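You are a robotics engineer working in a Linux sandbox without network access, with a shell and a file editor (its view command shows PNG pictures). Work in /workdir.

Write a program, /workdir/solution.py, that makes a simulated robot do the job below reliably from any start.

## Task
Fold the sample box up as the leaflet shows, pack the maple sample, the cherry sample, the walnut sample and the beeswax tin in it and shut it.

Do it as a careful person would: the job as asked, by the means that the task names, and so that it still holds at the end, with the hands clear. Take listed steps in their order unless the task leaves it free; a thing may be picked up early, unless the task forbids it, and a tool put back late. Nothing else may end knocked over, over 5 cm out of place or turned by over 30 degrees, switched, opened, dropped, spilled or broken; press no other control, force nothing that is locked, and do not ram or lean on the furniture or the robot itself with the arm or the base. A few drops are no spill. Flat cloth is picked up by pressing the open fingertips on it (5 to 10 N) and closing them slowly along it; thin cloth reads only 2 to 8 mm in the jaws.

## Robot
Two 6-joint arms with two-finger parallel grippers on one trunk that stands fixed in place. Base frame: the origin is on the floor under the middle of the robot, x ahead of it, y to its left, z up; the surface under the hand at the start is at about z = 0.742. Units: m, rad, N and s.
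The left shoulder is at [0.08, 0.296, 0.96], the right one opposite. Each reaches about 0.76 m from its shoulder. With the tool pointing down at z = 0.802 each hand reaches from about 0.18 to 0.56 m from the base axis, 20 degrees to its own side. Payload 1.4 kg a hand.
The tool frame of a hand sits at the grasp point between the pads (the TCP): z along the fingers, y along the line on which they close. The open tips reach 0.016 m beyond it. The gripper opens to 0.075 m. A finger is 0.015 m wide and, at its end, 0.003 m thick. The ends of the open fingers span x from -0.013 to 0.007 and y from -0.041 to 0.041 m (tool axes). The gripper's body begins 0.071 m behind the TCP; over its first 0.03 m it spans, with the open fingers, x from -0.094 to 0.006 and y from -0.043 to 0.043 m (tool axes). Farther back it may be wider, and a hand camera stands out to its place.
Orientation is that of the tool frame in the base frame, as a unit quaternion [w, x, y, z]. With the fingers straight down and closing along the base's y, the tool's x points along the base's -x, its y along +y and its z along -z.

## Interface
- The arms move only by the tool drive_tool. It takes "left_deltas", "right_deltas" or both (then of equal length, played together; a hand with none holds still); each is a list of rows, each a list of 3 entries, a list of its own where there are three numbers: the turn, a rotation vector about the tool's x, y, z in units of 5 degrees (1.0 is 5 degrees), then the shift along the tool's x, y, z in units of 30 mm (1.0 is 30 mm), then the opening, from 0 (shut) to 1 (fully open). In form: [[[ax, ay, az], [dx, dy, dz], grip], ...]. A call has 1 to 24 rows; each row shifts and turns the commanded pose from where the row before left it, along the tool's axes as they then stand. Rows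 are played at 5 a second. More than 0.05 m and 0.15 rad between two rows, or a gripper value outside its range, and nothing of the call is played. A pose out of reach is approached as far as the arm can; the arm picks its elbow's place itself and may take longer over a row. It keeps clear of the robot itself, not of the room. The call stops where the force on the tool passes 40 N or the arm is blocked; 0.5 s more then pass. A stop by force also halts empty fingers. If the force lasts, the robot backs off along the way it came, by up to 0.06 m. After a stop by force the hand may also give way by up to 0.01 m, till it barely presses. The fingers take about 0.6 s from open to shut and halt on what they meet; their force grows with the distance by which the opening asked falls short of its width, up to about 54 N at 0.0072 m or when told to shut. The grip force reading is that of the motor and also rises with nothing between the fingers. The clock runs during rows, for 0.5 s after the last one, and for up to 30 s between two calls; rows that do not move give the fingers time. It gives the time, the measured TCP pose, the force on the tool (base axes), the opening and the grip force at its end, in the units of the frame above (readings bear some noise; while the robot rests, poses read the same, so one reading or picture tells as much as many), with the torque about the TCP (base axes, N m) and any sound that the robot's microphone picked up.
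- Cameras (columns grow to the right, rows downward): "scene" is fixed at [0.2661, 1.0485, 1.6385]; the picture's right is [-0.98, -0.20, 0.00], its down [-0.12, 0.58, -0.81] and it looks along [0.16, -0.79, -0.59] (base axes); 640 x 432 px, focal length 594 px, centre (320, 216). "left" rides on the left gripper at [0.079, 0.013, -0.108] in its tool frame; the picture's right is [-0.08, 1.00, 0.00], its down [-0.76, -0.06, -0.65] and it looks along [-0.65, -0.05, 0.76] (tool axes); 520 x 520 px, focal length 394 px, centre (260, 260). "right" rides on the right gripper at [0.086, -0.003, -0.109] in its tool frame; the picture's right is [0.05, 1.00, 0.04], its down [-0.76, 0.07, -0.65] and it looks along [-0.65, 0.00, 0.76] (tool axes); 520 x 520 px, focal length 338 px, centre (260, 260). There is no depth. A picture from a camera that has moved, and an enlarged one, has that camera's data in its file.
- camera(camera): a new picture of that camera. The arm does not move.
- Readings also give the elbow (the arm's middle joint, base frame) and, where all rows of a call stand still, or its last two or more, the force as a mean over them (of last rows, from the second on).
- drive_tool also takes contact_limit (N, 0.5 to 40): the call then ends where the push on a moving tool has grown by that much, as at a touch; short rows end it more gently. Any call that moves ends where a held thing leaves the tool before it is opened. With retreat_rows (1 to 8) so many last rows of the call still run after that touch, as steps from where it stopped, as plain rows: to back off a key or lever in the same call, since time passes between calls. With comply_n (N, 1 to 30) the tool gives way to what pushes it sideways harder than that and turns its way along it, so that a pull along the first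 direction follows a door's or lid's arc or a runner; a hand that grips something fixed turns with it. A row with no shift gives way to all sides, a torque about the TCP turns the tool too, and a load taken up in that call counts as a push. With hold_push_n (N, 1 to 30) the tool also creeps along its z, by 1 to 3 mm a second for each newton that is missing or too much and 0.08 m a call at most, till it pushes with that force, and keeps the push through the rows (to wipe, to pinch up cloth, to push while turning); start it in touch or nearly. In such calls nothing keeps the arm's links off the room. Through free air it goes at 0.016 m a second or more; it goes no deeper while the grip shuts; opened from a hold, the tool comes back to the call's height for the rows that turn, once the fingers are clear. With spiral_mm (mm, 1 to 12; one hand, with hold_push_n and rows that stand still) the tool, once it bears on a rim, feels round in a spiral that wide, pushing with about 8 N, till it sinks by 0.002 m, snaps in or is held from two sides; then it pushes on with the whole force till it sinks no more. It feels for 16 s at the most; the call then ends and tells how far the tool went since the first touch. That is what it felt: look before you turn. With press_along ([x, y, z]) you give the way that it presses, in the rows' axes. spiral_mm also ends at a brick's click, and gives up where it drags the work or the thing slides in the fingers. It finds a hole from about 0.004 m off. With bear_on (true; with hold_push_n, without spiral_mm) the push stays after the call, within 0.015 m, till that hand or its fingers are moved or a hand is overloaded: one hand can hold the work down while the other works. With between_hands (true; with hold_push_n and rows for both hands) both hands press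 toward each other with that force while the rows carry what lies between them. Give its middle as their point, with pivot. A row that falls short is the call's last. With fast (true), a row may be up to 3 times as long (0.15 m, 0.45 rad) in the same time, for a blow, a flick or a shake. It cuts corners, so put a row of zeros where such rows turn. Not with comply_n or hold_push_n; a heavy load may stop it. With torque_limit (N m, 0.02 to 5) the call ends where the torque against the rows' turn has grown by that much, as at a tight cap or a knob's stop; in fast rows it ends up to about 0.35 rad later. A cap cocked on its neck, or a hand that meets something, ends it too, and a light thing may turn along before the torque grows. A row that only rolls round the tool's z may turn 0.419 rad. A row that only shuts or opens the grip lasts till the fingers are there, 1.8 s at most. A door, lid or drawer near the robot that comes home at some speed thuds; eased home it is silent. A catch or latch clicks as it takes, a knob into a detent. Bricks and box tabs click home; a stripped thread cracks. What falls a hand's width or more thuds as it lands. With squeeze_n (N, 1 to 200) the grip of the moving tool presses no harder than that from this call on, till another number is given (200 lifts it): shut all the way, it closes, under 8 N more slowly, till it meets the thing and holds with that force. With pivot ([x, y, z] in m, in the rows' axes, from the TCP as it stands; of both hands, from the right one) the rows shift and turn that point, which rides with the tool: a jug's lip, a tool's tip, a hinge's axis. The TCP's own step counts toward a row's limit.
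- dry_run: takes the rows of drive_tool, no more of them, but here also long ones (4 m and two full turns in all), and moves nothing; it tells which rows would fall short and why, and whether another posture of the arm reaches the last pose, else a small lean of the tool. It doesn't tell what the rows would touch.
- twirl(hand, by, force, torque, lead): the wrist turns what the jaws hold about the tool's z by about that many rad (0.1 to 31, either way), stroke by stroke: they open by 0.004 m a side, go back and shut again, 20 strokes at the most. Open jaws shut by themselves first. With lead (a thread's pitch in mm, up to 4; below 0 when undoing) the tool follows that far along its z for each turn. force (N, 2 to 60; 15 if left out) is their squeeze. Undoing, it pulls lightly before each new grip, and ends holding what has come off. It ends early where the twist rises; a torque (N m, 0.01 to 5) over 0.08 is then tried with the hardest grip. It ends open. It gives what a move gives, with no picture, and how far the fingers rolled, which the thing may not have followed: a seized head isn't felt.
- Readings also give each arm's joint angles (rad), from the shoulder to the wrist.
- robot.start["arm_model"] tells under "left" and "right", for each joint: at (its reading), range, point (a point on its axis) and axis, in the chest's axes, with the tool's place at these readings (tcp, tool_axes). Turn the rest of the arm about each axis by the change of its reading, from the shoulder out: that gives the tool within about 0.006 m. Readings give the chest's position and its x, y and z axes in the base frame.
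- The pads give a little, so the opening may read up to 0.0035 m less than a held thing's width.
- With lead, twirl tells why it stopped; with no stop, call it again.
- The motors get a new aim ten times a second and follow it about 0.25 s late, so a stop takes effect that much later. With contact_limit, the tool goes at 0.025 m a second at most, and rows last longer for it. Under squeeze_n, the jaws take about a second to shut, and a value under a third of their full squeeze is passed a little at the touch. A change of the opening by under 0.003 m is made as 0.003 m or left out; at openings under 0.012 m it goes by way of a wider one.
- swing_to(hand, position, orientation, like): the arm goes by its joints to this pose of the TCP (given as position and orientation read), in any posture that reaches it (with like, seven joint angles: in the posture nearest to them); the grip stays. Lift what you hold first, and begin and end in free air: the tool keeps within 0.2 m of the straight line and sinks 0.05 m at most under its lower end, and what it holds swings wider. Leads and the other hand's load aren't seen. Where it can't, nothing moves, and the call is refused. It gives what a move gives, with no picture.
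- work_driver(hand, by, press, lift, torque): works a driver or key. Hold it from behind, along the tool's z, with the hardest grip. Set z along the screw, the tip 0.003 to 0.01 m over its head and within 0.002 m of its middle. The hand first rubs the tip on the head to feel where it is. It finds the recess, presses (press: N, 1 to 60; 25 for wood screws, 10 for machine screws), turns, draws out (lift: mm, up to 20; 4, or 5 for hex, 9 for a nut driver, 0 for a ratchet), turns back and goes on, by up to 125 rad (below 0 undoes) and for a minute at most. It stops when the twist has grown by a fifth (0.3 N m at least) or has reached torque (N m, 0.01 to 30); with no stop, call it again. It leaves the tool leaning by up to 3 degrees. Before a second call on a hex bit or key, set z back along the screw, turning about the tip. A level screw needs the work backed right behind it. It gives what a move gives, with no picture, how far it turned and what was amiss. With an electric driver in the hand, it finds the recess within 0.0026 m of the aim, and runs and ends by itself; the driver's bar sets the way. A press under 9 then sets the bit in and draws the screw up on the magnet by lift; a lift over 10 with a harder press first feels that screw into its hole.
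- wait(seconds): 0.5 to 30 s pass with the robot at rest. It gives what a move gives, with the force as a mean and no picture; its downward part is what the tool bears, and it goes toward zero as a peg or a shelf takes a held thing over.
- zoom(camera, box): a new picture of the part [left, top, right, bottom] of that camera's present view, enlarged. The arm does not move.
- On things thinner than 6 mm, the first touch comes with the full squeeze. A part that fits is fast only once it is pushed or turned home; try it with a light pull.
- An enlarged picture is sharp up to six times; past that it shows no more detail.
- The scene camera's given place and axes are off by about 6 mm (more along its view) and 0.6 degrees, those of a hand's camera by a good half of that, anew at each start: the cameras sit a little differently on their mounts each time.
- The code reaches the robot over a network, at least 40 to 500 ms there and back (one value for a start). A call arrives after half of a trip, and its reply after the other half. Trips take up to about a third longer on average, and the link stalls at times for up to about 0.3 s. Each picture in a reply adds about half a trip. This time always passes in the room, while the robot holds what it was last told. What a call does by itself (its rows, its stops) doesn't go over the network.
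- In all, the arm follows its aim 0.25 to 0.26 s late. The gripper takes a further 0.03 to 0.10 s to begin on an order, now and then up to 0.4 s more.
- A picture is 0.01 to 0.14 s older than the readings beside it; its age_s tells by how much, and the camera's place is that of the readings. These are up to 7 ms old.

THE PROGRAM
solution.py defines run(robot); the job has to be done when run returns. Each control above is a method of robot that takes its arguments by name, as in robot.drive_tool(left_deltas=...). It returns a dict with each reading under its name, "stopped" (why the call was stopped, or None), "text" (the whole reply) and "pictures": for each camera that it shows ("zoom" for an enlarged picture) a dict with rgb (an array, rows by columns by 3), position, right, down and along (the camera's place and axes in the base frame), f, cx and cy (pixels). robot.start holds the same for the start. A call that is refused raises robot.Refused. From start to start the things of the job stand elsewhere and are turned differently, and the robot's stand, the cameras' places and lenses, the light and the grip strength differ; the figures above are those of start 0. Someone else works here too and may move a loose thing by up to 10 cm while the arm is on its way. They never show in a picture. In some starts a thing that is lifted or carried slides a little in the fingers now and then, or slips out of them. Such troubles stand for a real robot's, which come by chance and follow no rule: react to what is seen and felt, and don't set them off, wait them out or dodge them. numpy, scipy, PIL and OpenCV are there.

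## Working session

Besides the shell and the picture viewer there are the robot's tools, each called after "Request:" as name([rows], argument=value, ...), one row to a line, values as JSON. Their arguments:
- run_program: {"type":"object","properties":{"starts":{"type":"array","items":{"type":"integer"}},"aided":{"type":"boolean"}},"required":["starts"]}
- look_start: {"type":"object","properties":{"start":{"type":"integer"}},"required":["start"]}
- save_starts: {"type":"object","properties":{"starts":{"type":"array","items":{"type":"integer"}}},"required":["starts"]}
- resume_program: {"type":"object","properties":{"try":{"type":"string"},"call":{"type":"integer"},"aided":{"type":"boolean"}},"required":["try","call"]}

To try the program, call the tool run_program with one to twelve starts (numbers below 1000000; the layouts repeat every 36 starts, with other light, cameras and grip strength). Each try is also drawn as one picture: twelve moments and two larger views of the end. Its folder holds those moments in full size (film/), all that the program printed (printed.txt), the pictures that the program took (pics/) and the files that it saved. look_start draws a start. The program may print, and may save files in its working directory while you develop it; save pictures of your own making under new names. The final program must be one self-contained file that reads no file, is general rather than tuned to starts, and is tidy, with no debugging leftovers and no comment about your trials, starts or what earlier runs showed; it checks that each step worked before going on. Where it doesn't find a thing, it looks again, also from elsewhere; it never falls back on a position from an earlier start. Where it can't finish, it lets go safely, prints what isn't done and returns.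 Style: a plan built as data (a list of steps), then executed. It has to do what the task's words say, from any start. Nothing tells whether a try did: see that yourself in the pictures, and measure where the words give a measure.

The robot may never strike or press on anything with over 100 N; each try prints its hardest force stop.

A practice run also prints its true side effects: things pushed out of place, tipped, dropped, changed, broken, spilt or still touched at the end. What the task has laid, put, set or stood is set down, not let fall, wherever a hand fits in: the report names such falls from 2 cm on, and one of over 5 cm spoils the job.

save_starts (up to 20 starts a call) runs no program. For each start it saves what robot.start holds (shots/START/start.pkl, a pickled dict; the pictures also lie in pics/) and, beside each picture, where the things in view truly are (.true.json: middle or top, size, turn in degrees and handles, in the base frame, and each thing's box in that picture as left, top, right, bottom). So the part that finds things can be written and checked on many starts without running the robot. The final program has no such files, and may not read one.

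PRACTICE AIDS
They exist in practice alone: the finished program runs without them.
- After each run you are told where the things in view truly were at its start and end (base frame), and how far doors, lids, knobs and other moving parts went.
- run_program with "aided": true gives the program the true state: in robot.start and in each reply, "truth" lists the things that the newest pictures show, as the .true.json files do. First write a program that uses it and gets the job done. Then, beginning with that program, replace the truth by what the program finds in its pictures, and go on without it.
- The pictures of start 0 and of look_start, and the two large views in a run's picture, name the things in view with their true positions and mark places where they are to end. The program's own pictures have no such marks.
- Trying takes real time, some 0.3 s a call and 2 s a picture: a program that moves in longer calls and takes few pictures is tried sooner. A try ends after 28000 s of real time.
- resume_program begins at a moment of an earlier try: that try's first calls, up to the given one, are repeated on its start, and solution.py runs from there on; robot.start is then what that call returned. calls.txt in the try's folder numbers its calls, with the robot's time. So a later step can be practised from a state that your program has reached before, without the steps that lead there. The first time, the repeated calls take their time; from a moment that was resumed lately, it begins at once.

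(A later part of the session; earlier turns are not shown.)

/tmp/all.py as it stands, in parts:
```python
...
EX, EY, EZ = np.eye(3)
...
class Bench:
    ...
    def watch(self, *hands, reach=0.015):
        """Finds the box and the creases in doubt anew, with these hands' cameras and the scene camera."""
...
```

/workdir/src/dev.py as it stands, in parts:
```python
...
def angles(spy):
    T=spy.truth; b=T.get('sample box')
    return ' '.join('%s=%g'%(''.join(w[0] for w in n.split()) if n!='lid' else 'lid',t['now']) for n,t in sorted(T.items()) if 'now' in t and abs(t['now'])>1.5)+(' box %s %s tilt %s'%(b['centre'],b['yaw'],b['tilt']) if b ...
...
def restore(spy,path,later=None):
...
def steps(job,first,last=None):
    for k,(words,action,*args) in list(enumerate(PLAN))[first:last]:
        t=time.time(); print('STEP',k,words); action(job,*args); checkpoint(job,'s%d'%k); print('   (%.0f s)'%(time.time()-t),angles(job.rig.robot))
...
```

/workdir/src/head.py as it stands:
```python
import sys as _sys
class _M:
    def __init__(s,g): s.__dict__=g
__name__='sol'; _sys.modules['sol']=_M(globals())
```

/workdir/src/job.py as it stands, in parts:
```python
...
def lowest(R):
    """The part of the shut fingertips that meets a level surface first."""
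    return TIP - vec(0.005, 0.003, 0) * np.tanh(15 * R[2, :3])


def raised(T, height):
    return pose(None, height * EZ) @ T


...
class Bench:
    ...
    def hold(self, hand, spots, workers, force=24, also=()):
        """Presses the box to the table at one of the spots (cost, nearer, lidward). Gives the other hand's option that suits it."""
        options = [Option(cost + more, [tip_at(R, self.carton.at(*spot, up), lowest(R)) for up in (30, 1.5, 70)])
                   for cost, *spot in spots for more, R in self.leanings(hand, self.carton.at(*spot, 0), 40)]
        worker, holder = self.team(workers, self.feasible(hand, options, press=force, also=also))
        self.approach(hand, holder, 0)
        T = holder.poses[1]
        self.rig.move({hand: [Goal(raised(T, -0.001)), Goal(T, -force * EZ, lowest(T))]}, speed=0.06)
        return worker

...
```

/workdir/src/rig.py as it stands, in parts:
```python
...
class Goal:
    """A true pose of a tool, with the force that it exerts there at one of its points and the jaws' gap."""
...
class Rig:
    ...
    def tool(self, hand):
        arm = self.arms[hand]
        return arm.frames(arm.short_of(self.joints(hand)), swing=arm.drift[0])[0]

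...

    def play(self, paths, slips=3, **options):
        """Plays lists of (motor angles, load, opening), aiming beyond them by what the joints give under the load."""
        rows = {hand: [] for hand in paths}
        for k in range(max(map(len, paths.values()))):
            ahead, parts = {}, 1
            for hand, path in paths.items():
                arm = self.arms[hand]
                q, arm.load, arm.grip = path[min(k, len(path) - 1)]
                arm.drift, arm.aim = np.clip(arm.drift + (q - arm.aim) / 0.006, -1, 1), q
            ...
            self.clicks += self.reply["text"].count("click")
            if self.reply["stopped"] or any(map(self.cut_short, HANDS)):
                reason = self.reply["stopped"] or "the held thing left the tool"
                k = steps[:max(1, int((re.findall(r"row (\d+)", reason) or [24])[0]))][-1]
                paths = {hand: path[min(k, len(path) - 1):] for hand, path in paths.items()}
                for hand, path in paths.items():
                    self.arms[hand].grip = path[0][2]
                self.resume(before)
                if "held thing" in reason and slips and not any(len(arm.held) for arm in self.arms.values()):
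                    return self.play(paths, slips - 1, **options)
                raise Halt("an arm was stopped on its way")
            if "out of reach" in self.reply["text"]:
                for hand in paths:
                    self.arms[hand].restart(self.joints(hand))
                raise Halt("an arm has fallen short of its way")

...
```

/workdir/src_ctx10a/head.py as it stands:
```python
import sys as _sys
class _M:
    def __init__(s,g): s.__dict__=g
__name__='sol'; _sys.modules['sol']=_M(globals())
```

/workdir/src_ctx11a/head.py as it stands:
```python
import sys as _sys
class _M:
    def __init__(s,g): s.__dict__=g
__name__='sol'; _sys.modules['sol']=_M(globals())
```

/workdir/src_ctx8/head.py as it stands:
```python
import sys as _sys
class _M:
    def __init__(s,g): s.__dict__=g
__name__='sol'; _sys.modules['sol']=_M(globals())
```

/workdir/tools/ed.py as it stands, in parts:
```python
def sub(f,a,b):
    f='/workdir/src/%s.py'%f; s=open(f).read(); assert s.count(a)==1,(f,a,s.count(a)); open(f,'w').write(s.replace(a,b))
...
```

```bash
cd /workdir && cat src/carton.py; grep -l "40 N\|force" runs/*/printed.txt | wc -l; grep -h "stopped" runs/*/printed.txt | cut -c1-200 | sed -E 's/\[[0-9]+\]//' | sed -E 's/[0-9.]+/N/g' | sort | uniq -c | sort -rn | head
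```

```text
# ---------------------------------------------------------------- the box

def both_halves(*corners):
    return [(-u, v) for u, v in corners[::-1]] + list(corners)


# The blank in mm; u across, v toward the lid. Name: (parent, point on the crease, way out from it, outline).
MIDDLE_PANELS = {
    "base": (None, (0, 0), (0, 1), both_halves((96.5, -81.5), (96.5, 81.5))),
    "front wall": ("base", (0, -81.5), (0, -1), both_halves((98, -132.5), (98, -81.5))),
    "wall top": ("front wall", (0, -132.5), (0, -1), both_halves((93.5, -139.5), (93.5, -132.5))),
    "inner wall": ("wall top", (0, -139.5), (0, -1), both_halves((91, -187.3), (93.5, -139.5))),
    "back wall": ("base", (0, 81.5), (0, 1), both_halves((96.7, 81.5), (96.7, 132.5))),
    "lid": ("back wall", (0, 132.5), (0, 1), both_halves((92, 132.5), (92, 285.5))),
    "flap": ("lid", (0, 285.5), (0, 1), both_halves((87.5, 285.5), (76, 328)))}
PAIRED_PANELS = {
    "side": ("base", (96.5, 0), (1, 0), [(96.5, -78), (147.5, -78), (147.5, 78), (96.5, 78)]),
    "front ear": ("side", (96.5, -78), (0, -1), [(99.5, -78), (99.5, -137), (135.5, -137), (145.5, -117), (145.5, -78)]),
    "back ear": ("side", (96.5, 78), (0, 1), [(99.5, 78), (99.5, 137), (135.5, 137), (145.5, 117), (145.5, 78)]),
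    "wing": ("lid", (92, 209), (1, 0),
             [(92, 138.5), (103, 142), (115, 151.5), (126, 167), (135, 186), (135, 262), (92, 278.7)])}


class Panel:
    """A stiff piece of the blank, in the flat blank's frame."""

    def __init__(self, parent, crease, out, outline, mirror=1):
        self.parent = parent
        self.crease, self.out = vec(mirror * crease[0], crease[1], 0) / 1000, vec(mirror * out[0], out[1], 0)
        self.axis = np.cross(self.out, EZ)
        self.corners = np.array([(mirror * u, v, 0) for u, v in outline]) / 1000
        self.length = np.max((self.corners - self.crease) @ self.out)
        normals, levels, marks, ways, self.beside = [EZ, -EZ], [CARD / 2] * 2, [], [], []
        for a, b in zip(self.corners, np.roll(self.corners, -1, axis=0)):
            normal = unit(np.cross(b - a, EZ))
            normals.append(normal * np.sign(normal @ (a - self.corners.mean(axis=0))))
            levels.append(normals[-1] @ a)
            self.beside.append((a + b) / 2 + 0.0003 * normals[-1])
            count = int(np.linalg.norm(b - a) / 0.0065)
            for share in (np.arange(count) + 0.5) / count:
                marks += [a + (b - a) * share + face * CARD / 2 * EZ for face in (1, -1)]
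                ways += [unit(b - a)] * 2
        self.normals, self.levels, self.marks, self.ways = map(np.array, (normals, levels, marks, ways))


class Carton:
    """The box: where its base lies and how far each crease is bent, in degrees."""

    def __init__(self, place):
        self.place = place
        self.near = 1 if place[0, 0] < 0 else -1
        self.panels = {name: Panel(*shape) for name, shape in MIDDLE_PANELS.items()}
        for word, mirror in (("near", self.near), ("far", -self.near)):
            for name, (parent, *shape) in PAIRED_PANELS.items():
                self.panels[f"{word} {name}"] = Panel(f"{word} side" if parent == "side" else parent, *shape, mirror)
        for panel in self.panels.values():
            joined = [any(np.all(other.normals @ point < other.levels) for other in self.panels.values()) for point in panel.beside]
            panel.kinds = 1 + np.array([True, True, *joined])
        self.angles = dict.fromkeys(self.panels, 0.0)
        self.locked = set()

    def way(self, nearer, lidward, up):
        return self.place[:3, :3] @ vec(self.near * nearer, lidward, up)

    def at(self, nearer, lidward, up):
        """A point given in mm from the middle of the base."""
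        return self.place[:3, 3] + self.way(nearer, lidward, up) / 1000

    def measure(self, point):
        """The reverse of at."""
        return apply(inverse(self.place), point) * (1000 * self.near, 1000, 1000)

    def frames(self, changes=None):
        angles, frames = {**self.angles, **(changes or {})}, {None: self.place}
        for name, panel in self.panels.items():
            frames[name] = frames[panel.parent] @ about(panel.crease, turn(panel.axis, angles[name]))
        return frames

    def carried_by(self, *names):
        names = list(names)
        for other, panel in self.panels.items():
            if panel.parent in names:
                names.append(other)
        return names

    def solids(self):
        frames = self.frames()
        return [apply(frames[name], panel.corners) for name, panel in self.panels.items()]

    def corners(self):
        return np.vstack(self.solids())

    def blocks(self, changes=None, but=()):
        frames = self.frames(changes)
        return [Block(frames[name], panel.corners.min(axis=0) - CARD / 2 * EZ, panel.corners.max(axis=0) + CARD / 2 * EZ)
                for name, panel in self.panels.items() if name not in but]

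    def trace(self, frames, eye, rays):
        """For each ray, the depth at which it meets the card, and what it meets: 2 a face or crease, 1 a cut edge, 0 nothing."""
        depth, kind = np.full(len(rays), 9.0), np.zeros(len(rays), int)
        for name, panel in self.panels.items():
            slope = rays @ frames[name][:3, :3] @ panel.normals.T + 1e-12
            reach = (panel.levels - panel.normals @ apply(inverse(frames[name]), eye)) / slope
            entries = np.where(slope < 0, reach, -9.0)
            entry = entries.max(axis=1)
            hit = (entry > 0) & (entry < np.where(slope > 0, reach, 9.0).min(axis=1)) & (entry < depth)
            depth[hit], kind[hit] = entry[hit], panel.kinds[entries[hit].argmax(axis=1)]
        return depth, kind

    def edges(self, view, frames, names):
        """The visible marks on these panels' edges: panel, point, pixel, ways along and across, brighter side."""
        owners = np.concatenate([[name] * len(self.panels[name].marks) for name in names])
        points = np.vstack([apply(frames[name], self.panels[name].marks) for name in names])
        ways = np.vstack([self.panels[name].ways @ frames[name][:3, :3].T for name in names])
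        pixels, depth = view.pixels(points), apply(inverse(view.place), points)[:, 2]
        along = view.pixels(points + 0.001 * ways) - pixels
        keep = view.shows(pixels) & (depth > 0.03) & (np.linalg.norm(along, axis=1) * depth > 3e-4 * view.f)
        owners, points, pixels, depth, along = (part[keep] for part in (owners, points, pixels, depth, along))
        across = along[:, ::-1] * (1, -1) / np.linalg.norm(along, axis=1, keepdims=True)
        (depth_a, kind_a), (depth_b, kind_b) = (
            self.trace(frames, view.place[:3, 3], view.rays(pixels + side * across)) for side in (-0.7, 0.7))
        keep = (np.minimum(depth_a, depth_b) > depth - 0.004) & ((kind_a != kind_b) | (np.abs(depth_a - depth_b) > 0.012))
        return [part[keep] for part in (owners, points, pixels, along, across, np.sign(kind_a - kind_b))]

    def contrast(self, view, edges, offsets):
        """How much each mark looks like its edge at these offsets (pixels) across it."""
        _, _, pixels, along, across, sign = edges
        steps = np.concatenate([offsets - 1, offsets + 1])
        line = pixels[:, None] + across[:, None] * steps[:, None]
        before, after = np.split(sum(sample(view.brown, line + along[:, None] * run) for run in range(-3, 4)) / 7, 2, axis=1)
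        change = (before - after) / (before + after + 20)
        return np.where(sign[:, None] == 0, np.abs(change), change * sign[:, None])

    def search(self, views, name, candidates, panels):
        """Sets a crease to the angle at which the pictures bear out these panels' edges best."""
        scores = -0.002 * np.abs(candidates - self.angles[name])
        for k, angle in enumerate(candidates):
            for view in views:
                edges = self.edges(view, self.frames({name: angle}), panels)
                if len(edges[0]):
                    contrast = self.contrast(view, edges, np.arange(-2.0, 2.1)).max(axis=1)
                    scores[k] += np.sum(np.clip(contrast, 0, 0.11) - 0.065)
        self.angles[name] = float(candidates[np.argmax(np.convolve(np.pad(scores, 1, "edge"), [0.5, 1, 0.5], "valid"))])

    def shift(self, views, names, reach):
        """Moves the model over the table to where the pictures' card-coloured parts are."""
        frames, middle = self.frames(), self.at(0, 40, 0)
        step = max(0.003, reach / 15)
        steps = step * np.arange(-round(reach / step), round(reach / step) + 1)
        angles = 333 * steps
        moves = np.array([(x, y, 0) for x in steps for y in steps])
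        scores = -0.1 * np.abs(angles)[:, None] - 40 * np.linalg.norm(moves, axis=1)
        for view in views:
            _, points, pixels, _, across, _ = self.edges(view, frames, names)
            inward = across * 2 * step * view.f / apply(inverse(view.place), points)[:, 2:]
            ahead, behind = (self.trace(frames, view.place[:3, 3], view.rays(pixels + k * inward))[1] > 0 for k in (1, -1))
            inward, points = (inward * np.where(ahead, 1, -1)[:, None])[ahead != behind], points[ahead != behind]
            card = np.clip(view.warmth, -0.04, 0.14)
            for k, angle in enumerate(angles if len(points) else ()):
                pixels = view.pixels(apply(about(middle, turn(EZ, angle)), points) + moves[:, None])
                fit = sum(sample(card, pixels + run * inward) - sample(card, pixels - run * inward) for run in (0.4, 1))
                scores[k] += np.sum(np.where(view.shows(pixels), fit, 0.2), axis=1)
        k, move = np.unravel_index(scores.argmax(), scores.shape)
        self.place = pose(None, moves[move]) @ about(middle, turn(EZ, angles[k])) @ self.place

    def track(self, views, unsure, reach):
        """Finds the box again; unsure gives the span of angles in which to look for the creases that were worked."""
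        sure = [name for name in self.panels if not any(name in self.carried_by(other) for other in unsure)]
        self.shift(views, sure, reach)
        if reach > 0.05:
            self.shift(views, sure, 0.021)
        self.refine(views, sure, (), (0.008, 0.005, 0.003, 0.002))
        for k, (name, (low, high)) in enumerate(unsure.items()):
            later = [moved for other in list(unsure)[k + 1:] for moved in self.carried_by(other)]
            self.search(views, name, np.arange(low, high + 1, 1.5), [moved for moved in self.carried_by(name) if moved not in later])
        tally = self.refine(views, list(self.panels), unsure, (0.004, 0.003))
        astray = [name for name, (fitting, sought) in tally.items() if name not in (*unsure, *self.locked)
                  and abs(self.angles[name]) > 5 and fitting < 0.4 * sought - 4]
        for name in astray:
            self.search(views, name, self.angles[name] + np.arange(-24, 25, 1.5), self.carried_by(name))
        return self.refine(views, list(self.panels), (*unsure, *astray), (0.002, 0.0015))

    def refine(self, views, names, unsure, searches):
        """Fits place and angles to the edges. Tells for each panel how many marks fit and how many were looked for."""
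        creases = list(self.panels)[1:]
        loose = [4 if name in unsure else 0.001 if name in self.locked else 0.3 if max(abs(self.angles[name]), self.angles[self.panels[name].parent]) < 1 else 0.8
                 for name in creases]
        spread = np.concatenate([[0.01, 0.01, 0.05], np.radians(loose)] + [
            np.repeat((0.004, 0.003) if view.camera == "scene" else (0.001, 0.005), 3) for view in views])
        total = np.zeros(len(spread))
        for search in searches:
            frames, rows, gaps, tally = self.frames(), [np.diag(1 / spread)], [-total / spread], {}
            for k, view in enumerate(views):
                edges = owners, points, pixels, _, across, _ = self.edges(view, frames, names)
                if not len(owners):
                    continue
                scale = view.f / apply(inverse(view.place), points)[:, 2]
                window = np.maximum(search * scale, 2.0)
                offsets = np.arange(-np.ceil(window.max()), np.ceil(window.max()) + 0.1, 0.25)
                contrast = self.contrast(view, edges, offsets) * np.maximum(1 - 0.5 * (offsets / window[:, None]) ** 4, 0)
                gap, noise = offsets[contrast.argmax(axis=1)], np.maximum(0.0006 * scale, 0.7)
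                weight = np.clip(contrast.max(axis=1) / 0.06 - 0.5, 0, 1) / (1 + (2 * gap / window) ** 2) / noise
                motions = [EX + 0 * points, EY + 0 * points, np.cross(EZ, points - self.place[:3, 3])]
                for name in creases:
                    panel, T = self.panels[name], frames[name]
                    motions.append(np.cross(T[:3, :3] @ panel.axis, points - apply(T, panel.crease))
                                   * np.isin(owners, self.carried_by(name))[:, None])
                for other in range(len(views)):
                    motions += [-(other == k) * (axis + 0 * points) for axis in np.eye(3)]
                    motions += [-(other == k) * np.cross(axis, points - view.place[:3, 3]) for axis in np.eye(3)]
                slopes = np.sum((view.pixels(points + 1e-5 * np.array(motions)) - pixels) * across, axis=2).T * 1e5
                rows.append(slopes * weight[:, None])
                gaps.append(gap * weight)
                fits = (contrast.max(axis=1) > 0.05) & (np.abs(gap) < 1.7 * noise)
                for name in self.panels:
                    tally[name] = tally.get(name, 0) + vec(fits[owners == name].sum(), np.sum(owners == name))
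            step = np.linalg.lstsq(np.vstack(rows), np.concatenate(gaps), rcond=None)[0]
            total += step
            self.place = pose(rot(EZ * step[2]) @ self.place[:3, :3], self.place[:3, 3] + (*step[:2], 0))
            for name, change in zip(creases, step[3:]):
                self.angles[name] += np.degrees(change)
            for view, change in zip(views, step[3 + len(creases):].reshape(-1, 6)):
                view.place = pose(rot(change[3:]) @ view.place[:3, :3], view.place[:3, 3] + change[:3])
        return {name: tally.get(name, vec(0, 0)) for name in self.panels}
14
     11 solNHalt: an arm was stopped on its way
     11     raise Halt("an arm was stopped on its way")
      4     stopped in row N (right hand): the held thing left the tool; the commanded pose is now the measured one
      4     stopped in row N (left hand): the force on the tool passed its limit at N N (the readings are from after the stop); the commanded pose is now the measured one
      3     stopped in row N (right hand): the force on the tool passed its limit at N N (the readings are from after the stop); the commanded pose is now the measured one
      2     stops so far: N, the hardest at N N | stopped in row N (right hand): the force on the tool passed its limit at N N (the readings are from after the stop); the commanded pose is now the measu
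      2     stopped in row N (right hand): the arm was blocked (hand on something outside); the commanded pose is now the measured one
      2     stopped in row N (left hand): the held thing left the tool; the commanded pose is now the measured one
      1 {'stopped': None, 'text': 'right hand would fall short: row N (row N: joint N at its end (N is at the shoulder); short by N m and N rad; no clear posture reaches the last pose from here)', 'righ
      1 {'stopped': None, 'text': 'left hand would fall short: row N (row N: joint N at its end (N is at the shoulder); short by N m and N rad; no clear posture reaches the last pose from here)', 'left 
```

```bash
cd /workdir && grep -B4 "passed its limit" runs/*/printed.txt | cut -c1-230 | tail -60; python3 - <<'E'
import pickle,numpy as np,sys
_name='x'
exec(open('/workdir/tools/lib.py').read())
L=pickle.load(open('/workdir/runs/103_start39/log.pkl','rb'))['log']
for e in L:
    if e['kind']=='move':
        r=e['r']; print(e['n'],r['clock'],r['right_position'],r['right_force'],r['right_wrist_torque'],r['right_finger_gap'],r['right_gripper_force'])
E
```

```text
runs/010_start2/printed.txt:   [61] stops so far: 1, the hardest at 53 N | stopped in row 4 (right hand): the force on the tool passed its limit at 53 N (the readings are from after the stop); the commanded pose is now the measure
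runs/010_start2/printed.txt-[63] down:  box [0.441, -0.019, 0.737] -159.0 tilt 0
runs/010_start2/printed.txt-       l [-12.7 -49.6   3.7] F[ 0.3 -0.6  7.6] g0.0 r [156.   39.9   7.3] F[13.3 -1.6 28. ] g0.0
runs/010_start2/printed.txt:   [64] stops so far: 2, the hardest at 53 N | stopped in row 2 (right hand): the force on the tool passed its limit at 40 N (the readings are from after the stop); the commanded pose is now the measure
--
runs/032_start12/printed.txt-r [0. 3. 3.] [ 0.3  0.1 -0.4]; r [-5. -3. -5.] [-0.1 -0.   0.3]; r [-2.  8.  3.] [0.  0.8 0.3]; r [-6.  4.  6.] [0.3 0.1 0.3]; r [ 2. -4.  0.] [0.2 0.4 0.4]; r [ 1. -0. -1.] [-0.1  0.6  0.1]; r [ 1. -0
runs/032_start12/printed.txt-slide miss [-87.3  -8.1] [-10.8]
runs/032_start12/printed.txt-   choose left cost 0 z [   0.    0. -100.] q [22. 61. 58. 65. 89. -2.]
runs/032_start12/printed.txt-   choose right cost 1 z [   0.    0. -100.] q [21. 73. 33. 74. 90.  0.]
runs/032_start12/printed.txt:   [46] stops so far: 1, the hardest at 40 N | stopped in row 8 (left hand): the force on the tool passed its limit at 40 N (the readings are from after the stop); the commanded pose is now the measure
--
runs/033_start12/printed.txt-    0.03 1 True l aim [ -0.  -50.    1.5] is [ -0.8 -50.3  -0.8] F [ 1.2 -1.  15.2] push [  0.4  -0.1 -14. ] g0.0
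runs/033_start12/printed.txt:   [48] stopped in row 9 (left hand): the force on the tool passed its limit at 40 N (the readings are from after the stop); the commanded pose is now the measured one
--
runs/051_start12/printed.txt-15 [-0.0, 0.2, 7.0] gap 50.8 12.4 [   7.6 -136.1    0.6] [   7.6 -186.8    4.7]
runs/051_start12/printed.txt-22 [-0.0, -0.7, 7.8] gap 43.8 18.6 [   7.3 -142.3    0.9] [   7.6 -185.9    4.6]
runs/051_start12/printed.txt-30 [-0.0, -0.6, 9.6] gap 35.9 25.9 [   7.  -150.2    1.7] [   7.7 -185.9    5.5]
runs/051_start12/printed.txt-40 [-0.0, -0.6, 10.7] gap 31.9 30.8 [   5.8 -153.5    2. ] [   6.5 -185.2    5.8]
runs/051_start12/printed.txt:   [311] stopped in row 2 (left hand): the force on the tool passed its limit at 58 N (the readings are from after the stop); the commanded pose is now the measured one
--
runs/073_start55/printed.txt-r [35. -5. -0.] [2.5 3.3 4.5]; r [ 0. -7. -3.] [-0.3  0.3 -0.5]; r [-4. -3.  1.] [ 0.3 -2.   0.4]; r [-4.  1. -1.] [-0.2 -0.3 -0.3]; r [-3.  5.  2.] [0.1 0.6 0.1];   items ma [-5.  3.] ch [-5.  1.] wa 
runs/073_start55/printed.txt-CHECKPOINT cal call 60 clock 117.0
runs/073_start55/printed.txt-   choose left cost 35 room 1.00 z [   0.    0. -100.] q [ 19.   6. 140.  33.  88. -88.] min q3 118
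runs/073_start55/printed.txt-    seen cherry sample [-2.3  1.4] 0.18 91.0
runs/073_start55/printed.txt:   [64] stopped in row 5 (left hand): the force on the tool passed its limit at 40 N (the readings are from after the stop); the commanded pose is now the measured one
--
runs/081_start39/printed.txt-     pry [ 82.  -74.5  -0.6] 0.055 0.1 [16.0, 0.0, 0.0]
runs/081_start39/printed.txt-  [177] watch ns=16(16.0)[26/26] fit 356/365 moved [1. 1.] 0.3 err [-5. -1.  3.] tilt 0
runs/081_start39/printed.txt-    down r aim [154.6 -68.   -0.6] is [158.1 -73.8  -4.2] F [-1.3  0.3  2.9] push [-0.   0.3 -0.6] g61.4
runs/081_start39/printed.txt-    edge r aim [145.6 -68.   -0.6] is [143.8 -72.2  -3.3] F [9.1 1.8 0. ] push [-6.4  0.4 -0.8] g61.9
runs/081_start39/printed.txt:   [181] stopped in row 2 (right hand): the force on the tool passed its limit at 40 N (the readings are from after the stop); the commanded pose is now the measured one
--
runs/083_start39/printed.txt-     pry [-73.8 -71.7  -5.4] 0.0509 0.1 [0.9, 0.0, 0.0]
runs/083_start39/printed.txt-  [252] watch fs=2(0.9)[40/40] fit 385/410 moved [-2. -0.] -0.9 err [-6. -1.  3.] tilt 0
runs/083_start39/printed.txt-    down r aim [-156.5  -68.    -0.6] is [-154.3  -67.6   -1.8] F [ 6.7 -1.2  6. ] push [-0.   0.1 -3.2] g64.3
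runs/083_start39/printed.txt-    edge r aim [-147.5  -68.    -0.6] is [-141.9  -68.1   -1.7] F [-6.9  0.5  3. ] push [ 6.5  0.1 -3.6] g62.2
runs/083_start39/printed.txt:   [256] stopped in row 19 (right hand): the force on the tool passed its limit at 47 N (the readings are from after the stop); the commanded pose is now the measured one
--
runs/088_start39/printed.txt-down out [-156.1  -66.9   -0.6] rel 59.6 -0.6 roll -5.8 g 62.6 gf 0.0 0.0 push [ 0.3 -0.2 -3.1]  box [0.413, -0.071, 0.746] 4.0
runs/088_start39/printed.txt-edge out [-147.5  -65.8    0.1] rel 51.0 0.1 roll -5.9 g 63.4 gf 2.8 -0.0 push [ 7.  -0.3 -3.3]  box [0.413, -0.071, 0.746] 4.0
runs/088_start39/printed.txt-0 out [-147.   -65.6    0.4] rel 50.5 0.4 roll -5.9 g 63.4 gf 3.0 0.0 push [ 6.1 -0.4  0.1]  box [0.413, -0.071, 0.746] 4.0
runs/088_start39/printed.txt-4 out [-146.3  -65.8    0.5] rel 49.8 0.2 roll -5.9 g 63.1 gf 2.8 0.3 push [ 6.6 -0.9  1.6]  box [0.412, -0.071, 0.746] 4.0
runs/088_start39/printed.txt:   [219] stopped in row 4 (left hand): the force on the tool passed its limit at 43 N (the readings are from after the stop); the commanded pose is now the measured one
--
runs/103_start39/printed.txt-STEP 23 start the back wall
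runs/103_start39/printed.txt-   work cost 0 room 1.00 at (-0 292 16) lean 20 z (-0 -34) q (-12 29 106 45 69 -12) q3>77  
runs/103_start39/printed.txt-   hold cost 7 room 1.00 at (-0 15 2) lean 0 z (-0 0) q (37 51 74 55 89 85) q3>70 apart 49 total 7 
runs/103_start39/printed.txt:   [568] stopped in row 5 (right hand): the force on the tool passed its limit at 40 N (the readings are from after the stop); the commanded pose is now the measured one
566 1508.1 [0.3573, 0.1471, 0.8259] [-3.2, -4.4, -1.3] [0.06, -0.04, 0.04] 0.0 46.1
567 1512.1 [0.4005, 0.0102, 0.7941] [-2.3, -1.4, 0.4] [0.01, -0.04, 0.01] 0.0 45.8
568 1513.9 [0.4029, 0.0116, 0.7671] [1.3, 1.3, 0.1] [0.02, 0.02, -0.04] 0.0 0.1
569 1515.7 [0.4028, 0.0116, 0.7669] [0.8, 0.1, 0.2] [-0.04, 0.0, -0.02] 0.0 0.0
```

```bash
cd /workdir && cp -r src src_ctx12a && python3 - <<'E'
exec(open('tools/ed.py').read())
sub('src/rig.py','''                if "held thing" in reason and slips and not any(len(arm.held) for arm in self.arms.values()):
                    return self.play(paths, slips - 1, **options)
''','''                card_slipped = "held thing" in reason and not any(len(arm.held) for arm in self.arms.values())
                jolted = "force" in reason and all(np.linalg.norm((self.arms[hand].tool(path[0][0]) - self.tool(hand))[:3, 3]) < 0.012
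                                                   for hand, path in paths.items())
                if tries and (card_slipped or jolted):
                    return self.play(paths, tries - 1, **options)
''')
sub('src/rig.py','def play(self, paths, slips=3, **options):','def play(self, paths, tries=3, **options):')
sub('src/job.py','''[Goal(raised(T, -0.001)), Goal(T, -force * EZ, lowest(T))]}, speed=0.06)''','''[Goal(raised(T, 0.006)), Goal(raised(T, -0.001), rows=2), Goal(T, -force * EZ, lowest(T))]}, speed=0.06)''')
E
cat tools/ed.py; ./mk c2
```

```text
def sub(f,a,b):
    f='/workdir/src/%s.py'%f; s=open(f).read(); assert s.count(a)==1,(f,a,s.count(a)); open(f,'w').write(s.replace(a,b))
def cut(f,a,b,new):
    """Replaces from a up to (not including) b; b None = end of file."""
    f='/workdir/src/%s.py'%f; s=open(f).read(); assert s.count(a)==1,(f,a,s.count(a)); i=s.index(a); j=len(s) if b is None else s.index(b,i+1); open(f,'w').write(s[:i]+new+s[j:])
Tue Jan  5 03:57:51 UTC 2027Traceback (most recent call last):
  File "<stdin>", line 2, in <module>
  File "<string>", line 2, in sub
FileNotFoundError: [Errno 2] No such file or directory: '/workdir/src/src/rig.py.py'
```

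Request:
resume_program(try="102_start39", call=565, aided=true)

```text
start 39: the program ran to its end; ended at 1516 s after 4 calls; force stops 1, the hardest at 40 N; side effects: sample box is still touched; picture: runs/104_start39/film.png
truly, at the start (base frame, m): sample box middle [0.487, -0.193, 0.746], turned 19.0 degrees; maple sample middle [0.481, 0.333, 0.754], turned 123.0 degrees; sample box inside top [0.486, -0.191, 0.748], turned 19.0 degrees; cherry sample middle [0.578, 0.221, 0.754], turned -177.0 degrees; walnut sample middle [0.741, 0.145, 0.754], turned -32.0 degrees; beeswax tin middle [0.567, -0.548, 0.755], turned 15.0 degrees; sample box left side middle [0.371, -0.233, 0.746], turned to 0.0 degrees (shut 90.0, open 0.0); sample box left front ear middle [0.406, -0.335, 0.746], turned to -0.0 degrees (shut 90.0, open 0.0); sample box left back ear middle [0.336, -0.132, 0.746], turned to 0.0 degrees (shut 90.0, open 0.0); sample box front wall middle [0.522, -0.295, 0.746], turned to -0.0 degrees (shut 90.0, open 0.0); sample box back wall middle [0.452, -0.092, 0.746], turned to -0.0 degrees (shut 90.0, open 0.0); sample box wall top middle [0.531, -0.322, 0.746], turned to -0.0 degrees (shut 90.0, open 0.0); sample box left lid wing middle [0.312, -0.029, 0.746], turned to 0.0 degrees (shut 90.0, open 0.0); sample box inner wall middle [0.54, -0.349, 0.746], turned to -0.0 degrees (shut 90.0, open 0.0); sample box lid middle [0.418, 0.005, 0.746], turned to 0.0 degrees (shut 90.0, open 0.0); sample box right side middle [0.602, -0.153, 0.746], turned to 0.0 degrees (shut 90.0, open 0.0)
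truly, at the end (base frame, m): sample box middle [0.404, -0.007, 0.746], turned 3.0 degrees; maple sample middle [0.336, 0.431, 0.754], turned -180.0 degrees; sample box inside top [0.404, -0.005, 0.748], turned 3.0 degrees; cherry sample middle [0.346, 0.501, 0.754], turned 180.0 degrees; walnut sample middle [0.474, 0.433, 0.754], turned 1.0 degrees; beeswax tin middle [0.322, -0.375, 0.755], turned 16.0 degrees; sample box lid flap middle [0.387, 0.286, 0.766], turned to 69.8 degrees (shut 90.0, open 0.0); sample box inner wall middle [0.409, -0.081, 0.773], turned to 98.4 degrees (shut 90.0, open 0.0); sample box back wall middle [0.398, 0.1, 0.746], turned to 0.0 degrees (shut 90.0, open 0.0); sample box left back ear middle [0.331, 0.073, 0.773], turned to 78.9 degrees (shut 90.0, open 0.0); sample box left side middle [0.308, -0.012, 0.772], turned to 88.7 degrees (shut 90.0, open 0.0); sample box right back ear middle [0.468, 0.081, 0.772], turned to 77.7 degrees (shut 90.0, open 0.0); sample box wall top middle [0.409, -0.085, 0.798], turned to 80.6 degrees (shut 90.0, open 0.0); sample box right side middle [0.501, -0.001, 0.772], turned to 89.0 degrees (shut 90.0, open 0.0); sample box right front ear middle [0.477, -0.081, 0.772], turned to 89.6 degrees (shut 90.0, open 0.0); sample box right lid wing middle [0.483, 0.211, 0.766], turned to 92.4 degrees (shut 90.0, open 0.0)
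truly, parts that move: sample box left side turns from 90 (shut) to 0 (open) degrees: 0 at the start, 0 to 88.7 on the way, 88.7 at the end; sample box left front ear turns from 90 (shut) to 0 (open) degrees: -0 at the start, -0 to -0 on the way, -0 at the end; sample box left back ear turns from 90 (shut) to 0 (open) degrees: 0 at the start, 0 to 78.9 on the way, 78.9 at the end; sample box front wall turns from 90 (shut) to 0 (open) degrees: -0 at the start, -0 to -0 on the way, -0 at the end; sample box back wall turns from 90 (shut) to 0 (open) degrees: -0 at the start, -0 to -0 on the way, 0 at the end; sample box wall top turns from 90 (shut) to 0 (open) degrees: -0 at the start, -0 to 80.6 on the way, 80.6 at the end; sample box left lid wing turns from 90 (shut) to 0 (open) degrees: 0 at the start, 0 to 90.2 on the way, 90.2 at the end; sample box inner wall turns from 90 (shut) to 0 (open) degrees: -0 at the start, -0 to 98.4 on the way, 98.4 at the end
9, in play
    raise Halt("an arm was stopped on its way")
sol.Halt: an arm was stopped on its way
```

```bash
cd /workdir && ./o2 100 220
```

```text
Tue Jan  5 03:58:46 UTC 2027
/workdir/runs/104_start39
STEP 23 start the back wall
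   work cost 0 room 1.00 at (-0 292 16) lean 20 z (-0 -34) q (-12 29 106 45 69 -12) q3>77  
   hold cost 7 room 1.00 at (-0 15 2) lean 0 z (-0 0) q (37 51 74 55 89 85) q3>70 apart 49 total 7 
   [568] stopped in row 5 (right hand): the force on the tool passed its limit at 40 N (the readings are from after the stop); the commanded pose is now the measured one
Traceback (most recent call last):
  File "solution.py", line 2515, in run
  File "solution.py", line 2559, in main
  File "solution.py", line 2549, in steps
  File "solution.py", line 1873, in hoist
  File "solution.py", line 1362, in hold
  File "solution.py", line 605, in move
  File "solution.py", line 549, in play
sol.Halt: an arm was stopped on its way
```

```bash
cd /workdir && python3 - <<'E'
exec(open('tools/ed.py').read())
sub('rig','''                if "held thing" in reason and slips and not any(len(arm.held) for arm in self.arms.values()):
                    return self.play(paths, slips - 1, **options)
''','''                card_slipped = "held thing" in reason and not any(len(arm.held) for arm in self.arms.values())
                jolted = "force" in reason and all(np.linalg.norm((self.arms[hand].tool(path[0][0]) - self.tool(hand))[:3, 3]) < 0.012
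                                                   for hand, path in paths.items())
                if tries and (card_slipped or jolted):
                    return self.play(paths, tries - 1, **options)
''')
sub('rig','def play(self, paths, slips=3, **options):','def play(self, paths, tries=3, **options):')
sub('job','''[Goal(raised(T, -0.001)), Goal(T, -force * EZ, lowest(T))]}, speed=0.06)''','''[Goal(raised(T, 0.006)), Goal(raised(T, -0.001), rows=2), Goal(T, -force * EZ, lowest(T))]}, speed=0.06)''')
E
./mk c2
```

```text
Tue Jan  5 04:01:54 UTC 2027
```

Request:
resume_program(try="102_start39", call=565, aided=true)

```text
start 39: the program ran to its end; ended at 1534 s after 14 calls; force stops 0; side effects: sample box is still touched; picture: runs/105_start39/film.png
truly, at the start (base frame, m): sample box middle [0.487, -0.193, 0.746], turned 19.0 degrees; maple sample middle [0.481, 0.333, 0.754], turned 123.0 degrees; sample box inside top [0.486, -0.191, 0.748], turned 19.0 degrees; cherry sample middle [0.578, 0.221, 0.754], turned -177.0 degrees; walnut sample middle [0.741, 0.145, 0.754], turned -32.0 degrees; beeswax tin middle [0.567, -0.548, 0.755], turned 15.0 degrees; sample box left side middle [0.371, -0.233, 0.746], turned to 0.0 degrees (shut 90.0, open 0.0); sample box left front ear middle [0.406, -0.335, 0.746], turned to -0.0 degrees (shut 90.0, open 0.0); sample box left back ear middle [0.336, -0.132, 0.746], turned to 0.0 degrees (shut 90.0, open 0.0); sample box front wall middle [0.522, -0.295, 0.746], turned to -0.0 degrees (shut 90.0, open 0.0); sample box back wall middle [0.452, -0.092, 0.746], turned to -0.0 degrees (shut 90.0, open 0.0); sample box wall top middle [0.531, -0.322, 0.746], turned to -0.0 degrees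 (shut 90.0, open 0.0); sample box left lid wing middle [0.312, -0.029, 0.746], turned to 0.0 degrees (shut 90.0, open 0.0); sample box inner wall middle [0.54, -0.349, 0.746], turned to -0.0 degrees (shut 90.0, open 0.0); sample box lid middle [0.418, 0.005, 0.746], turned to 0.0 degrees (shut 90.0, open 0.0); sample box right side middle [0.602, -0.153, 0.746], turned to 0.0 degrees (shut 90.0, open 0.0)
truly, at the end (base frame, m): sample box middle [0.404, -0.007, 0.746], turned 3.0 degrees; maple sample middle [0.336, 0.431, 0.754], turned -180.0 degrees; sample box inside top [0.404, -0.005, 0.748], turned 3.0 degrees; cherry sample middle [0.346, 0.501, 0.754], turned 180.0 degrees; walnut sample middle [0.474, 0.433, 0.754], turned 1.0 degrees; beeswax tin middle [0.322, -0.375, 0.755], turned 16.0 degrees; sample box inner wall middle [0.408, -0.082, 0.773], turned to 98.4 degrees (shut 90.0, open 0.0); sample box back wall middle [0.398, 0.1, 0.748], turned to 4.0 degrees (shut 90.0, open 0.0); sample box left back ear middle [0.331, 0.072, 0.773], turned to 79.2 degrees (shut 90.0, open 0.0); sample box right back ear middle [0.469, 0.08, 0.773], turned to 78.4 degrees (shut 90.0, open 0.0); sample box left side middle [0.307, -0.013, 0.772], turned to 88.7 degrees (shut 90.0, open 0.0); sample box right side middle [0.501, -0.002, 0.772], turned to 88.6 degrees (shut 90.0, open 0.0); sample box lid flap middle [0.389, 0.275, 0.814], turned to 64.2 degrees (shut 90.0, open 0.0); sample box wall top middle [0.409, -0.086, 0.798], turned to 80.6 degrees (shut 90.0, open 0.0); sample box lid middle [0.393, 0.199, 0.772], turned to 12.6 degrees (shut 90.0, open 0.0); sample box left lid wing middle [0.301, 0.191, 0.792], turned to 90.2 degrees (shut 90.0, open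 0.0)
truly, parts that move: sample box left side turns from 90 (shut) to 0 (open) degrees: 0 at the start, 0 to 88.7 on the way, 88.7 at the end; sample box left front ear turns from 90 (shut) to 0 (open) degrees: -0 at the start, -0 to 89.6 on the way, 89.6 at the end; sample box left back ear turns from 90 (shut) to 0 (open) degrees: 0 at the start, 0 to 79.2 on the way, 79.2 at the end; sample box front wall turns from 90 (shut) to 0 (open) degrees: -0 at the start, -0 to 89.5 on the way, 89.5 at the end; sample box back wall turns from 90 (shut) to 0 (open) degrees: -0 at the start, -0 to 20 on the way, 4 at the end; sample box wall top turns from 90 (shut) to 0 (open) degrees: -0 at the start, -0 to 80.6 on the way, 80.6 at the end; sample box left lid wing turns from 90 (shut) to 0 (open) degrees: 0 at the start, 0 to 90.2 on the way, 90.2 at the end; sample box inner wall turns from 90 (shut) to 0 (open) degrees: -0 at the start, -0 to 98.4 on the way, 98.4 at the end
e 1887, in hoist
    raise Failure(f"the {name} stays flat")
sol.Failure: the back wall stays flat
```

```bash
cd /workdir && ./o2 100 220
```

```text
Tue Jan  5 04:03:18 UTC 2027
/workdir/runs/105_start39
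STEP 23 start the back wall
   work cost 0 room 1.00 at (-0 292 16) lean 20 z (-0 -34) q (-12 29 106 45 69 -12) q3>77  
   hold cost 7 room 1.00 at (-0 15 2) lean 0 z (-0 0) q (37 51 74 55 89 85) q3>70 apart 49 total 7 
  [572] watch nwing=87(90.2)[23/39] fit 211/302 moved [ 1. -0.] -0.6 err [-6.  1.  3.] tilt 0
     l aim [  0.  215.4 163.5] is [  2.6 208.1 158.6] F [ 3.5  1.1 -3.6] push [-0.4  1.3  2.5] g2.4
  [575] lever: bw=20 lbe=79.1 lid=35.8 lf=58.7 rbe=78.5 rlw=92.4 box [0.404, -0.007, 0.746] 3.0 tilt 0
  [579] watch bw=7(4.0)[20/20] lid=10(12.6)[3/6] fit 262/371 moved [1. 2.] 0.5 err [-5.  3.  3.] tilt 0
Traceback (most recent call last):
  File "solution.py", line 2518, in run
  File "solution.py", line 2562, in main
  File "solution.py", line 2552, in steps
  File "solution.py", line 1887, in hoist
sol.Failure: the back wall stays flat
```

```bash
cd /workdir
cat > exp/d1.py <<'E'


def main(spy):
  job=restore(spy,'102/s22','105:579'); job.carton.angles.update({'back wall':5,'lid':12,'flap':64}); job.unsure={}
  job.watch('left'); steps(job,24)
E
./mk d1
```

```text
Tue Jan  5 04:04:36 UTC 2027
```

Request:
resume_program(try="105_start39", call=579, aided=true)

```text
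start 39: the program ran to its end; ended at 1729 s after 111 calls; force stops 0; side effects: none; picture: runs/106_start39/film.png
truly, at the start (base frame, m): sample box middle [0.487, -0.193, 0.746], turned 19.0 degrees; maple sample middle [0.481, 0.333, 0.754], turned 123.0 degrees; sample box inside top [0.486, -0.191, 0.748], turned 19.0 degrees; cherry sample middle [0.578, 0.221, 0.754], turned -177.0 degrees; walnut sample middle [0.741, 0.145, 0.754], turned -32.0 degrees; beeswax tin middle [0.567, -0.548, 0.755], turned 15.0 degrees; sample box left side middle [0.371, -0.233, 0.746], turned to 0.0 degrees (shut 90.0, open 0.0); sample box left front ear middle [0.406, -0.335, 0.746], turned to -0.0 degrees (shut 90.0, open 0.0); sample box left back ear middle [0.336, -0.132, 0.746], turned to 0.0 degrees (shut 90.0, open 0.0); sample box front wall middle [0.522, -0.295, 0.746], turned to -0.0 degrees (shut 90.0, open 0.0); sample box back wall middle [0.452, -0.092, 0.746], turned to -0.0 degrees (shut 90.0, open 0.0); sample box wall top middle [0.531, -0.322, 0.746], turned to -0.0 degrees (shut 90.0, open 0.0); sample box left lid wing middle [0.312, -0.029, 0.746], turned to 0.0 degrees (shut 90.0, open 0.0); sample box inner wall middle [0.54, -0.349, 0.746], turned to -0.0 degrees (shut 90.0, open 0.0); sample box lid middle [0.418, 0.005, 0.746], turned to 0.0 degrees (shut 90.0, open 0.0); sample box right side middle [0.602, -0.153, 0.746], turned to 0.0 degrees (shut 90.0, open 0.0)
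truly, at the end (base frame, m): sample box middle [0.404, -0.007, 0.746], turned 4.0 degrees; maple sample middle [0.377, -0.05, 0.757], turned -174.0 degrees; sample box inside top [0.404, -0.006, 0.748], turned 4.0 degrees; cherry sample middle [0.372, -0.009, 0.757], turned -174.0 degrees; walnut sample middle [0.372, 0.043, 0.757], turned 3.0 degrees; beeswax tin middle [0.459, -0.006, 0.758], turned 109.0 degrees; sample box wall top middle [0.409, -0.086, 0.798], turned to 80.6 degrees (shut 90.0, open 0.0); sample box front wall middle [0.409, -0.089, 0.772], turned to 89.5 degrees (shut 90.0, open 0.0); sample box inner wall middle [0.408, -0.082, 0.773], turned to 98.5 degrees (shut 90.0, open 0.0); sample box right front ear middle [0.476, -0.081, 0.773], turned to 89.6 degrees (shut 90.0, open 0.0); sample box left front ear middle [0.341, -0.09, 0.773], turned to 89.6 degrees (shut 90.0, open 0.0); sample box right side middle [0.501, -0.001, 0.772], turned to 88.7 degrees (shut 90.0, open 0.0); sample box left side middle [0.307, -0.013, 0.772], turned to 88.7 degrees (shut 90.0, open 0.0); sample box right back ear middle [0.468, 0.081, 0.773], turned to 78.4 degrees (shut 90.0, open 0.0); sample box left back ear middle [0.33, 0.072, 0.773], turned to 79.5 degrees (shut 90.0, open 0.0); sample box back wall middle [0.397, 0.1, 0.748], turned to 4.0 degrees (shut 90.0, open 0.0)
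truly, parts that move: sample box left side turns from 90 (shut) to 0 (open) degrees: 0 at the start, 0 to 88.7 on the way, 88.7 at the end; sample box left front ear turns from 90 (shut) to 0 (open) degrees: -0 at the start, -0 to 89.9 on the way, 89.6 at the end; sample box left back ear turns from 90 (shut) to 0 (open) degrees: 0 at the start, 0 to 79.5 on the way, 79.5 at the end; sample box front wall turns from 90 (shut) to 0 (open) degrees: -0 at the start, -0 to 90 on the way, 89.5 at the end; sample box back wall turns from 90 (shut) to 0 (open) degrees: -0 at the start, -0 to 20 on the way, 4 at the end; sample box wall top turns from 90 (shut) to 0 (open) degrees: -0 at the start, -0 to 81.1 on the way, 80.6 at the end; sample box left lid wing turns from 90 (shut) to 0 (open) degrees: 0 at the start, 0 to 90.2 on the way, 90.2 at the end; sample box inner wall turns from 90 (shut) to 0 (open) degrees: -0 at the start, -0 to 99.3 on the way, 98.5 at the end
 swing_lid
    raise Failure("the lid springs open again")
sol.Failure: the lid springs open again
```

```bash
cd /workdir && ./o2 100 220
```

```text
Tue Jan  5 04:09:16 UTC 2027
/workdir/runs/106_start39
  [581] watch  fit 275/369 moved [2. 1.] -0.0 err [-6.  2.  3.] tilt 0
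STEP 24 pack the maple sample
   left cost 16 room 0.79 at (43 440 2) lean 0 z (-0 0) q (-26 18 121 38 89 -29) q3>56  
    seen maple sample [ 1.  -1.8] 0.20 101.0
    took maple sample gap 40.3 [-0.5 -0.   4.4]
  [594] watch  fit 351/454 moved [-1. -1.] 0.1 err [-6.  1.  3.] tilt 0
    put l aim [ 24.  -31.7   4.7] is [ 26.5 -34.7   6. ] F [-3.1 -3.6  0.7] push [-0.2  0.3 -0. ] g40.3
  [601] packed: bw=4 lbe=79.2 llw=90.2 rbe=78.4 box [0.404, -0.007, 0.746] 3.0 tilt 0
    items [('map', 28, -35, 11, 0), ('che', 31, 510, 8, -3), ('wal', -93, 436, 8, -2)] want [[29, -34], [29, 15], [29, 52], [-55, 0]]
CHECKPOINT s24 call 601 clock 1571.5
   (35 s) bw=4 lbe=79.2 llw=90.2 rbe=78.4 box [0.404, -0.007, 0.746] 3.0 tilt 0
STEP 25 pack the cherry sample
   left cost 0 room 1.00 at (26 512 2) lean 0 z (-0 0) q (-36 26 108 42 89 -39) q3>74  
    seen cherry sample [-1.8 -4.2] 0.13 101.0
    took cherry sample gap 40.1 [ 0.9 -0.   4.5]
  [611] watch  fit 407/526 moved [0. 1.] -0.0 err [-6.  2.  3.] tilt 0
    put l aim [25.4 18.6  3.2] is [28.2 16.2  4.7] F [-2.5 -2.3 -0.1] push [-0.3  0.1 -0.4] g40.1
  [617] packed: bw=4 lbe=79.2 llw=90.2 lid=12.6 rbe=78.4 box [0.404, -0.007, 0.746] 3.0 tilt 0
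    items [('map', 28, -35, 11, 0), ('che', 30, 18, 11, 0), ('wal', -93, 436, 8, -2)] want [[29, -34], [29, 15], [29, 52], [-55, 0]]
CHECKPOINT s25 call 617 clock 1601.9
   (32 s) bw=4 lbe=79.2 llw=90.2 lid=12.6 rbe=78.4 box [0.404, -0.007, 0.746] 3.0 tilt 0
STEP 26 push the two samples together
   left cost 0 room 1.00 at (29 47 9) lean 0 z (-0 0) q (37 40 83 53 88 37) q3>81  
  [621] watch  fit 367/491 moved [ 0. -0.] -0.0 err [-6.  2.  3.] tilt 0
    pushed l aim [25.7 24.8  9.6] is [28.3 22.7  8.6] F [3.3 1.8 0.3] push [-0.   0.2  0.9] g0.0
  [628] packed: bw=4 lbe=79.2 llw=90.2 lid=12.6 rbe=78.4 box [0.404, -0.007, 0.746] 3.0 tilt 0
    items [('map', 28, -45, 11, 0), ('che', 30, -4, 11, 0), ('wal', -93, 436, 8, -2)] want [[29, -34], [29, 15], [29, 52], [-55, 0]]
CHECKPOINT s26 call 628 clock 1616.5
   (12 s) bw=4 lbe=79.2 llw=90.2 lid=12.6 rbe=78.4 box [0.404, -0.007, 0.746] 3.0 tilt 0
STEP 27 pack the walnut sample
   left cost 0 room 1.00 at (-89 433 2) lean 0 z (-0 0) q (-18 42 83 52 89 -22) q3>73  
    seen walnut sample [ 4.7 -1. ] 0.26 100.0
    took walnut sample gap 40.1 [-0.5  0.   4.2]
  [638] watch  fit 348/452 moved [-0. -1.] 0.0 err [-6.  1.  3.] tilt 0
    put l aim [25.3 54.   6.3] is [28.  51.6  7. ] F [-1.5 -0.4  0.4] push [-0.1  0.3  0.3] g40.1
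  [645] packed: bw=4 lbe=79.2 llw=90.2 lid=12.6 rbe=78.4 box [0.404, -0.007, 0.746] 3.0 tilt 0
    items [('map', 28, -45, 11, 0), ('che', 30, -4, 11, 0), ('wal', 29, 53, 11, -1)] want [[29, -34], [29, 15], [29, 52], [-55, 0]]
CHECKPOINT s27 call 645 clock 1647.3
   (30 s) bw=4 lbe=79.2 llw=90.2 lid=12.6 rbe=78.4 box [0.404, -0.007, 0.746] 3.0 tilt 0
STEP 28 pack the beeswax tin
   right cost 10 room 1.00 at (98 -365 4) lean 20 z (2 -34) q (-2 12 132 36 110 89) q3>71  
    seen beeswax tin [-4.5  1.8] 0.28 48.0
    took beeswax tin gap 47.8 [-0.8 -0.   5.1]
  [655] watch  fit 321/411 moved [ 0. -2.] 0.0 err [-6. -1.  3.] tilt 0
    put r aim [-55.7  -2.2   7.5] is [-57.   -1.8   6.1] F [0.9 0.3 0.7] push [0.2 0.  0.6] g47.8
  [662] packed: bw=4 lbe=79.2 rbe=78.4 rlw=92.4 box [0.404, -0.007, 0.746] 3.0 tilt 0
    items [('map', 28, -45, 11, 0), ('che', 30, -4, 11, 0), ('wal', 29, 53, 11, -1), ('bee', -55, -2, 12, -74)] want [[29, -34], [29, 15], [29, 52], [-55, 0]]
CHECKPOINT s28 call 662 clock 1682.2
   (32 s) bw=4 lbe=79.2 rbe=78.4 rlw=92.4 box [0.404, -0.007, 0.746] 3.0 tilt 0
STEP 29 raise the back wall and bring the lid over
   work cost 0 room 1.00 at (-0 230 76) lean 30 z (0 -50) q (-12 27 103 51 59 -14) q3>86  
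   hold cost 0 room 1.00 at (0 -78 28) lean 0 z (-0 1) q (28 43 75 61 88 26) q3>75 apart 41 total 0 
  [666] watch flap=60(64.2)[54/84] fit 362/469 moved [-0.  0.] 0.0 err [-6. -0.  3.] tilt 0
  [671] watch  fit 268/377 moved [ 3. -2.] 0.4 err [-3. -3.  3.] tilt 0
     l aim [  0.2  41.1 179.6] is [  1.2  37.3 182.6] F [2.2 2.5 0. ] push [-0.1 -0.4  0.6] g60.0
  [674] lid: lid=88.5 lf=69 rlw=92.4 box [0.404, -0.007, 0.746] 4.0 tilt 0
     l aim [  0.2   7.  171.8] is [  0.9   2.8 173.2] F [0.1 1.4 1.3] push [-0.   0.3  0.1] g60.0
  [678] lid: bw=4 lbe=79.5 rbe=78.4 box [0.404, -0.007, 0.746] 4.0 tilt 0
     l aim [  0.2 -19.3 159.6] is [  0.8 -22.9 159.7] F [ 2.8  2.7 -1.1] push [-0.1  0.2  0.3] g60.0
  [680] lid: bw=4 lbe=79.5 rbe=78.4 box [0.404, -0.007, 0.746] 4.0 tilt 0
     l aim [  0.2 -38.9 141.7] is [  2.  -41.2 140.5] F [ 2.5  2.8 -1.4] push [-0.1  0.3  0.4] g60.0
  [682] lid: bw=4 lbe=79.5 rbe=78.4 box [0.404, -0.007, 0.746] 4.0 tilt 0
     l aim [  0.2 -53.5 118.5] is [  2.2 -55.4 118.7] F [2.7 4.4 0.9] push [0.2 0.5 0.2] g60.0
  [684] lid: bw=4 lbe=79.5 lid=42.9 rbe=78.4 box [0.404, -0.007, 0.746] 4.0 tilt 0
     l aim [  0.2 -63.4  88.5] is [  3.1 -63.6  86.8] F [-0.1 -0.1  0.7] push [0.1 0.6 0.3] g60.0
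  [686] lid: bw=4 lbe=79.5 lid=42.9 rbe=78.4 box [0.404, -0.007, 0.746] 4.0 tilt 0
  [690] watch bw=7(4.0)[11/11] lid=40(None)[2/2] fit 449/478 moved [-3.  3.] -0.0 err [-6. -0.  3.] tilt 0
Traceback (most recent call last):
  File "solution.py", line 2518, in run
  File "solution.py", line 2563, in main
  File "solution.py", line 2552, in steps
  File "solution.py", line 2348, in swing_lid
sol.Failure: the lid springs open again
```

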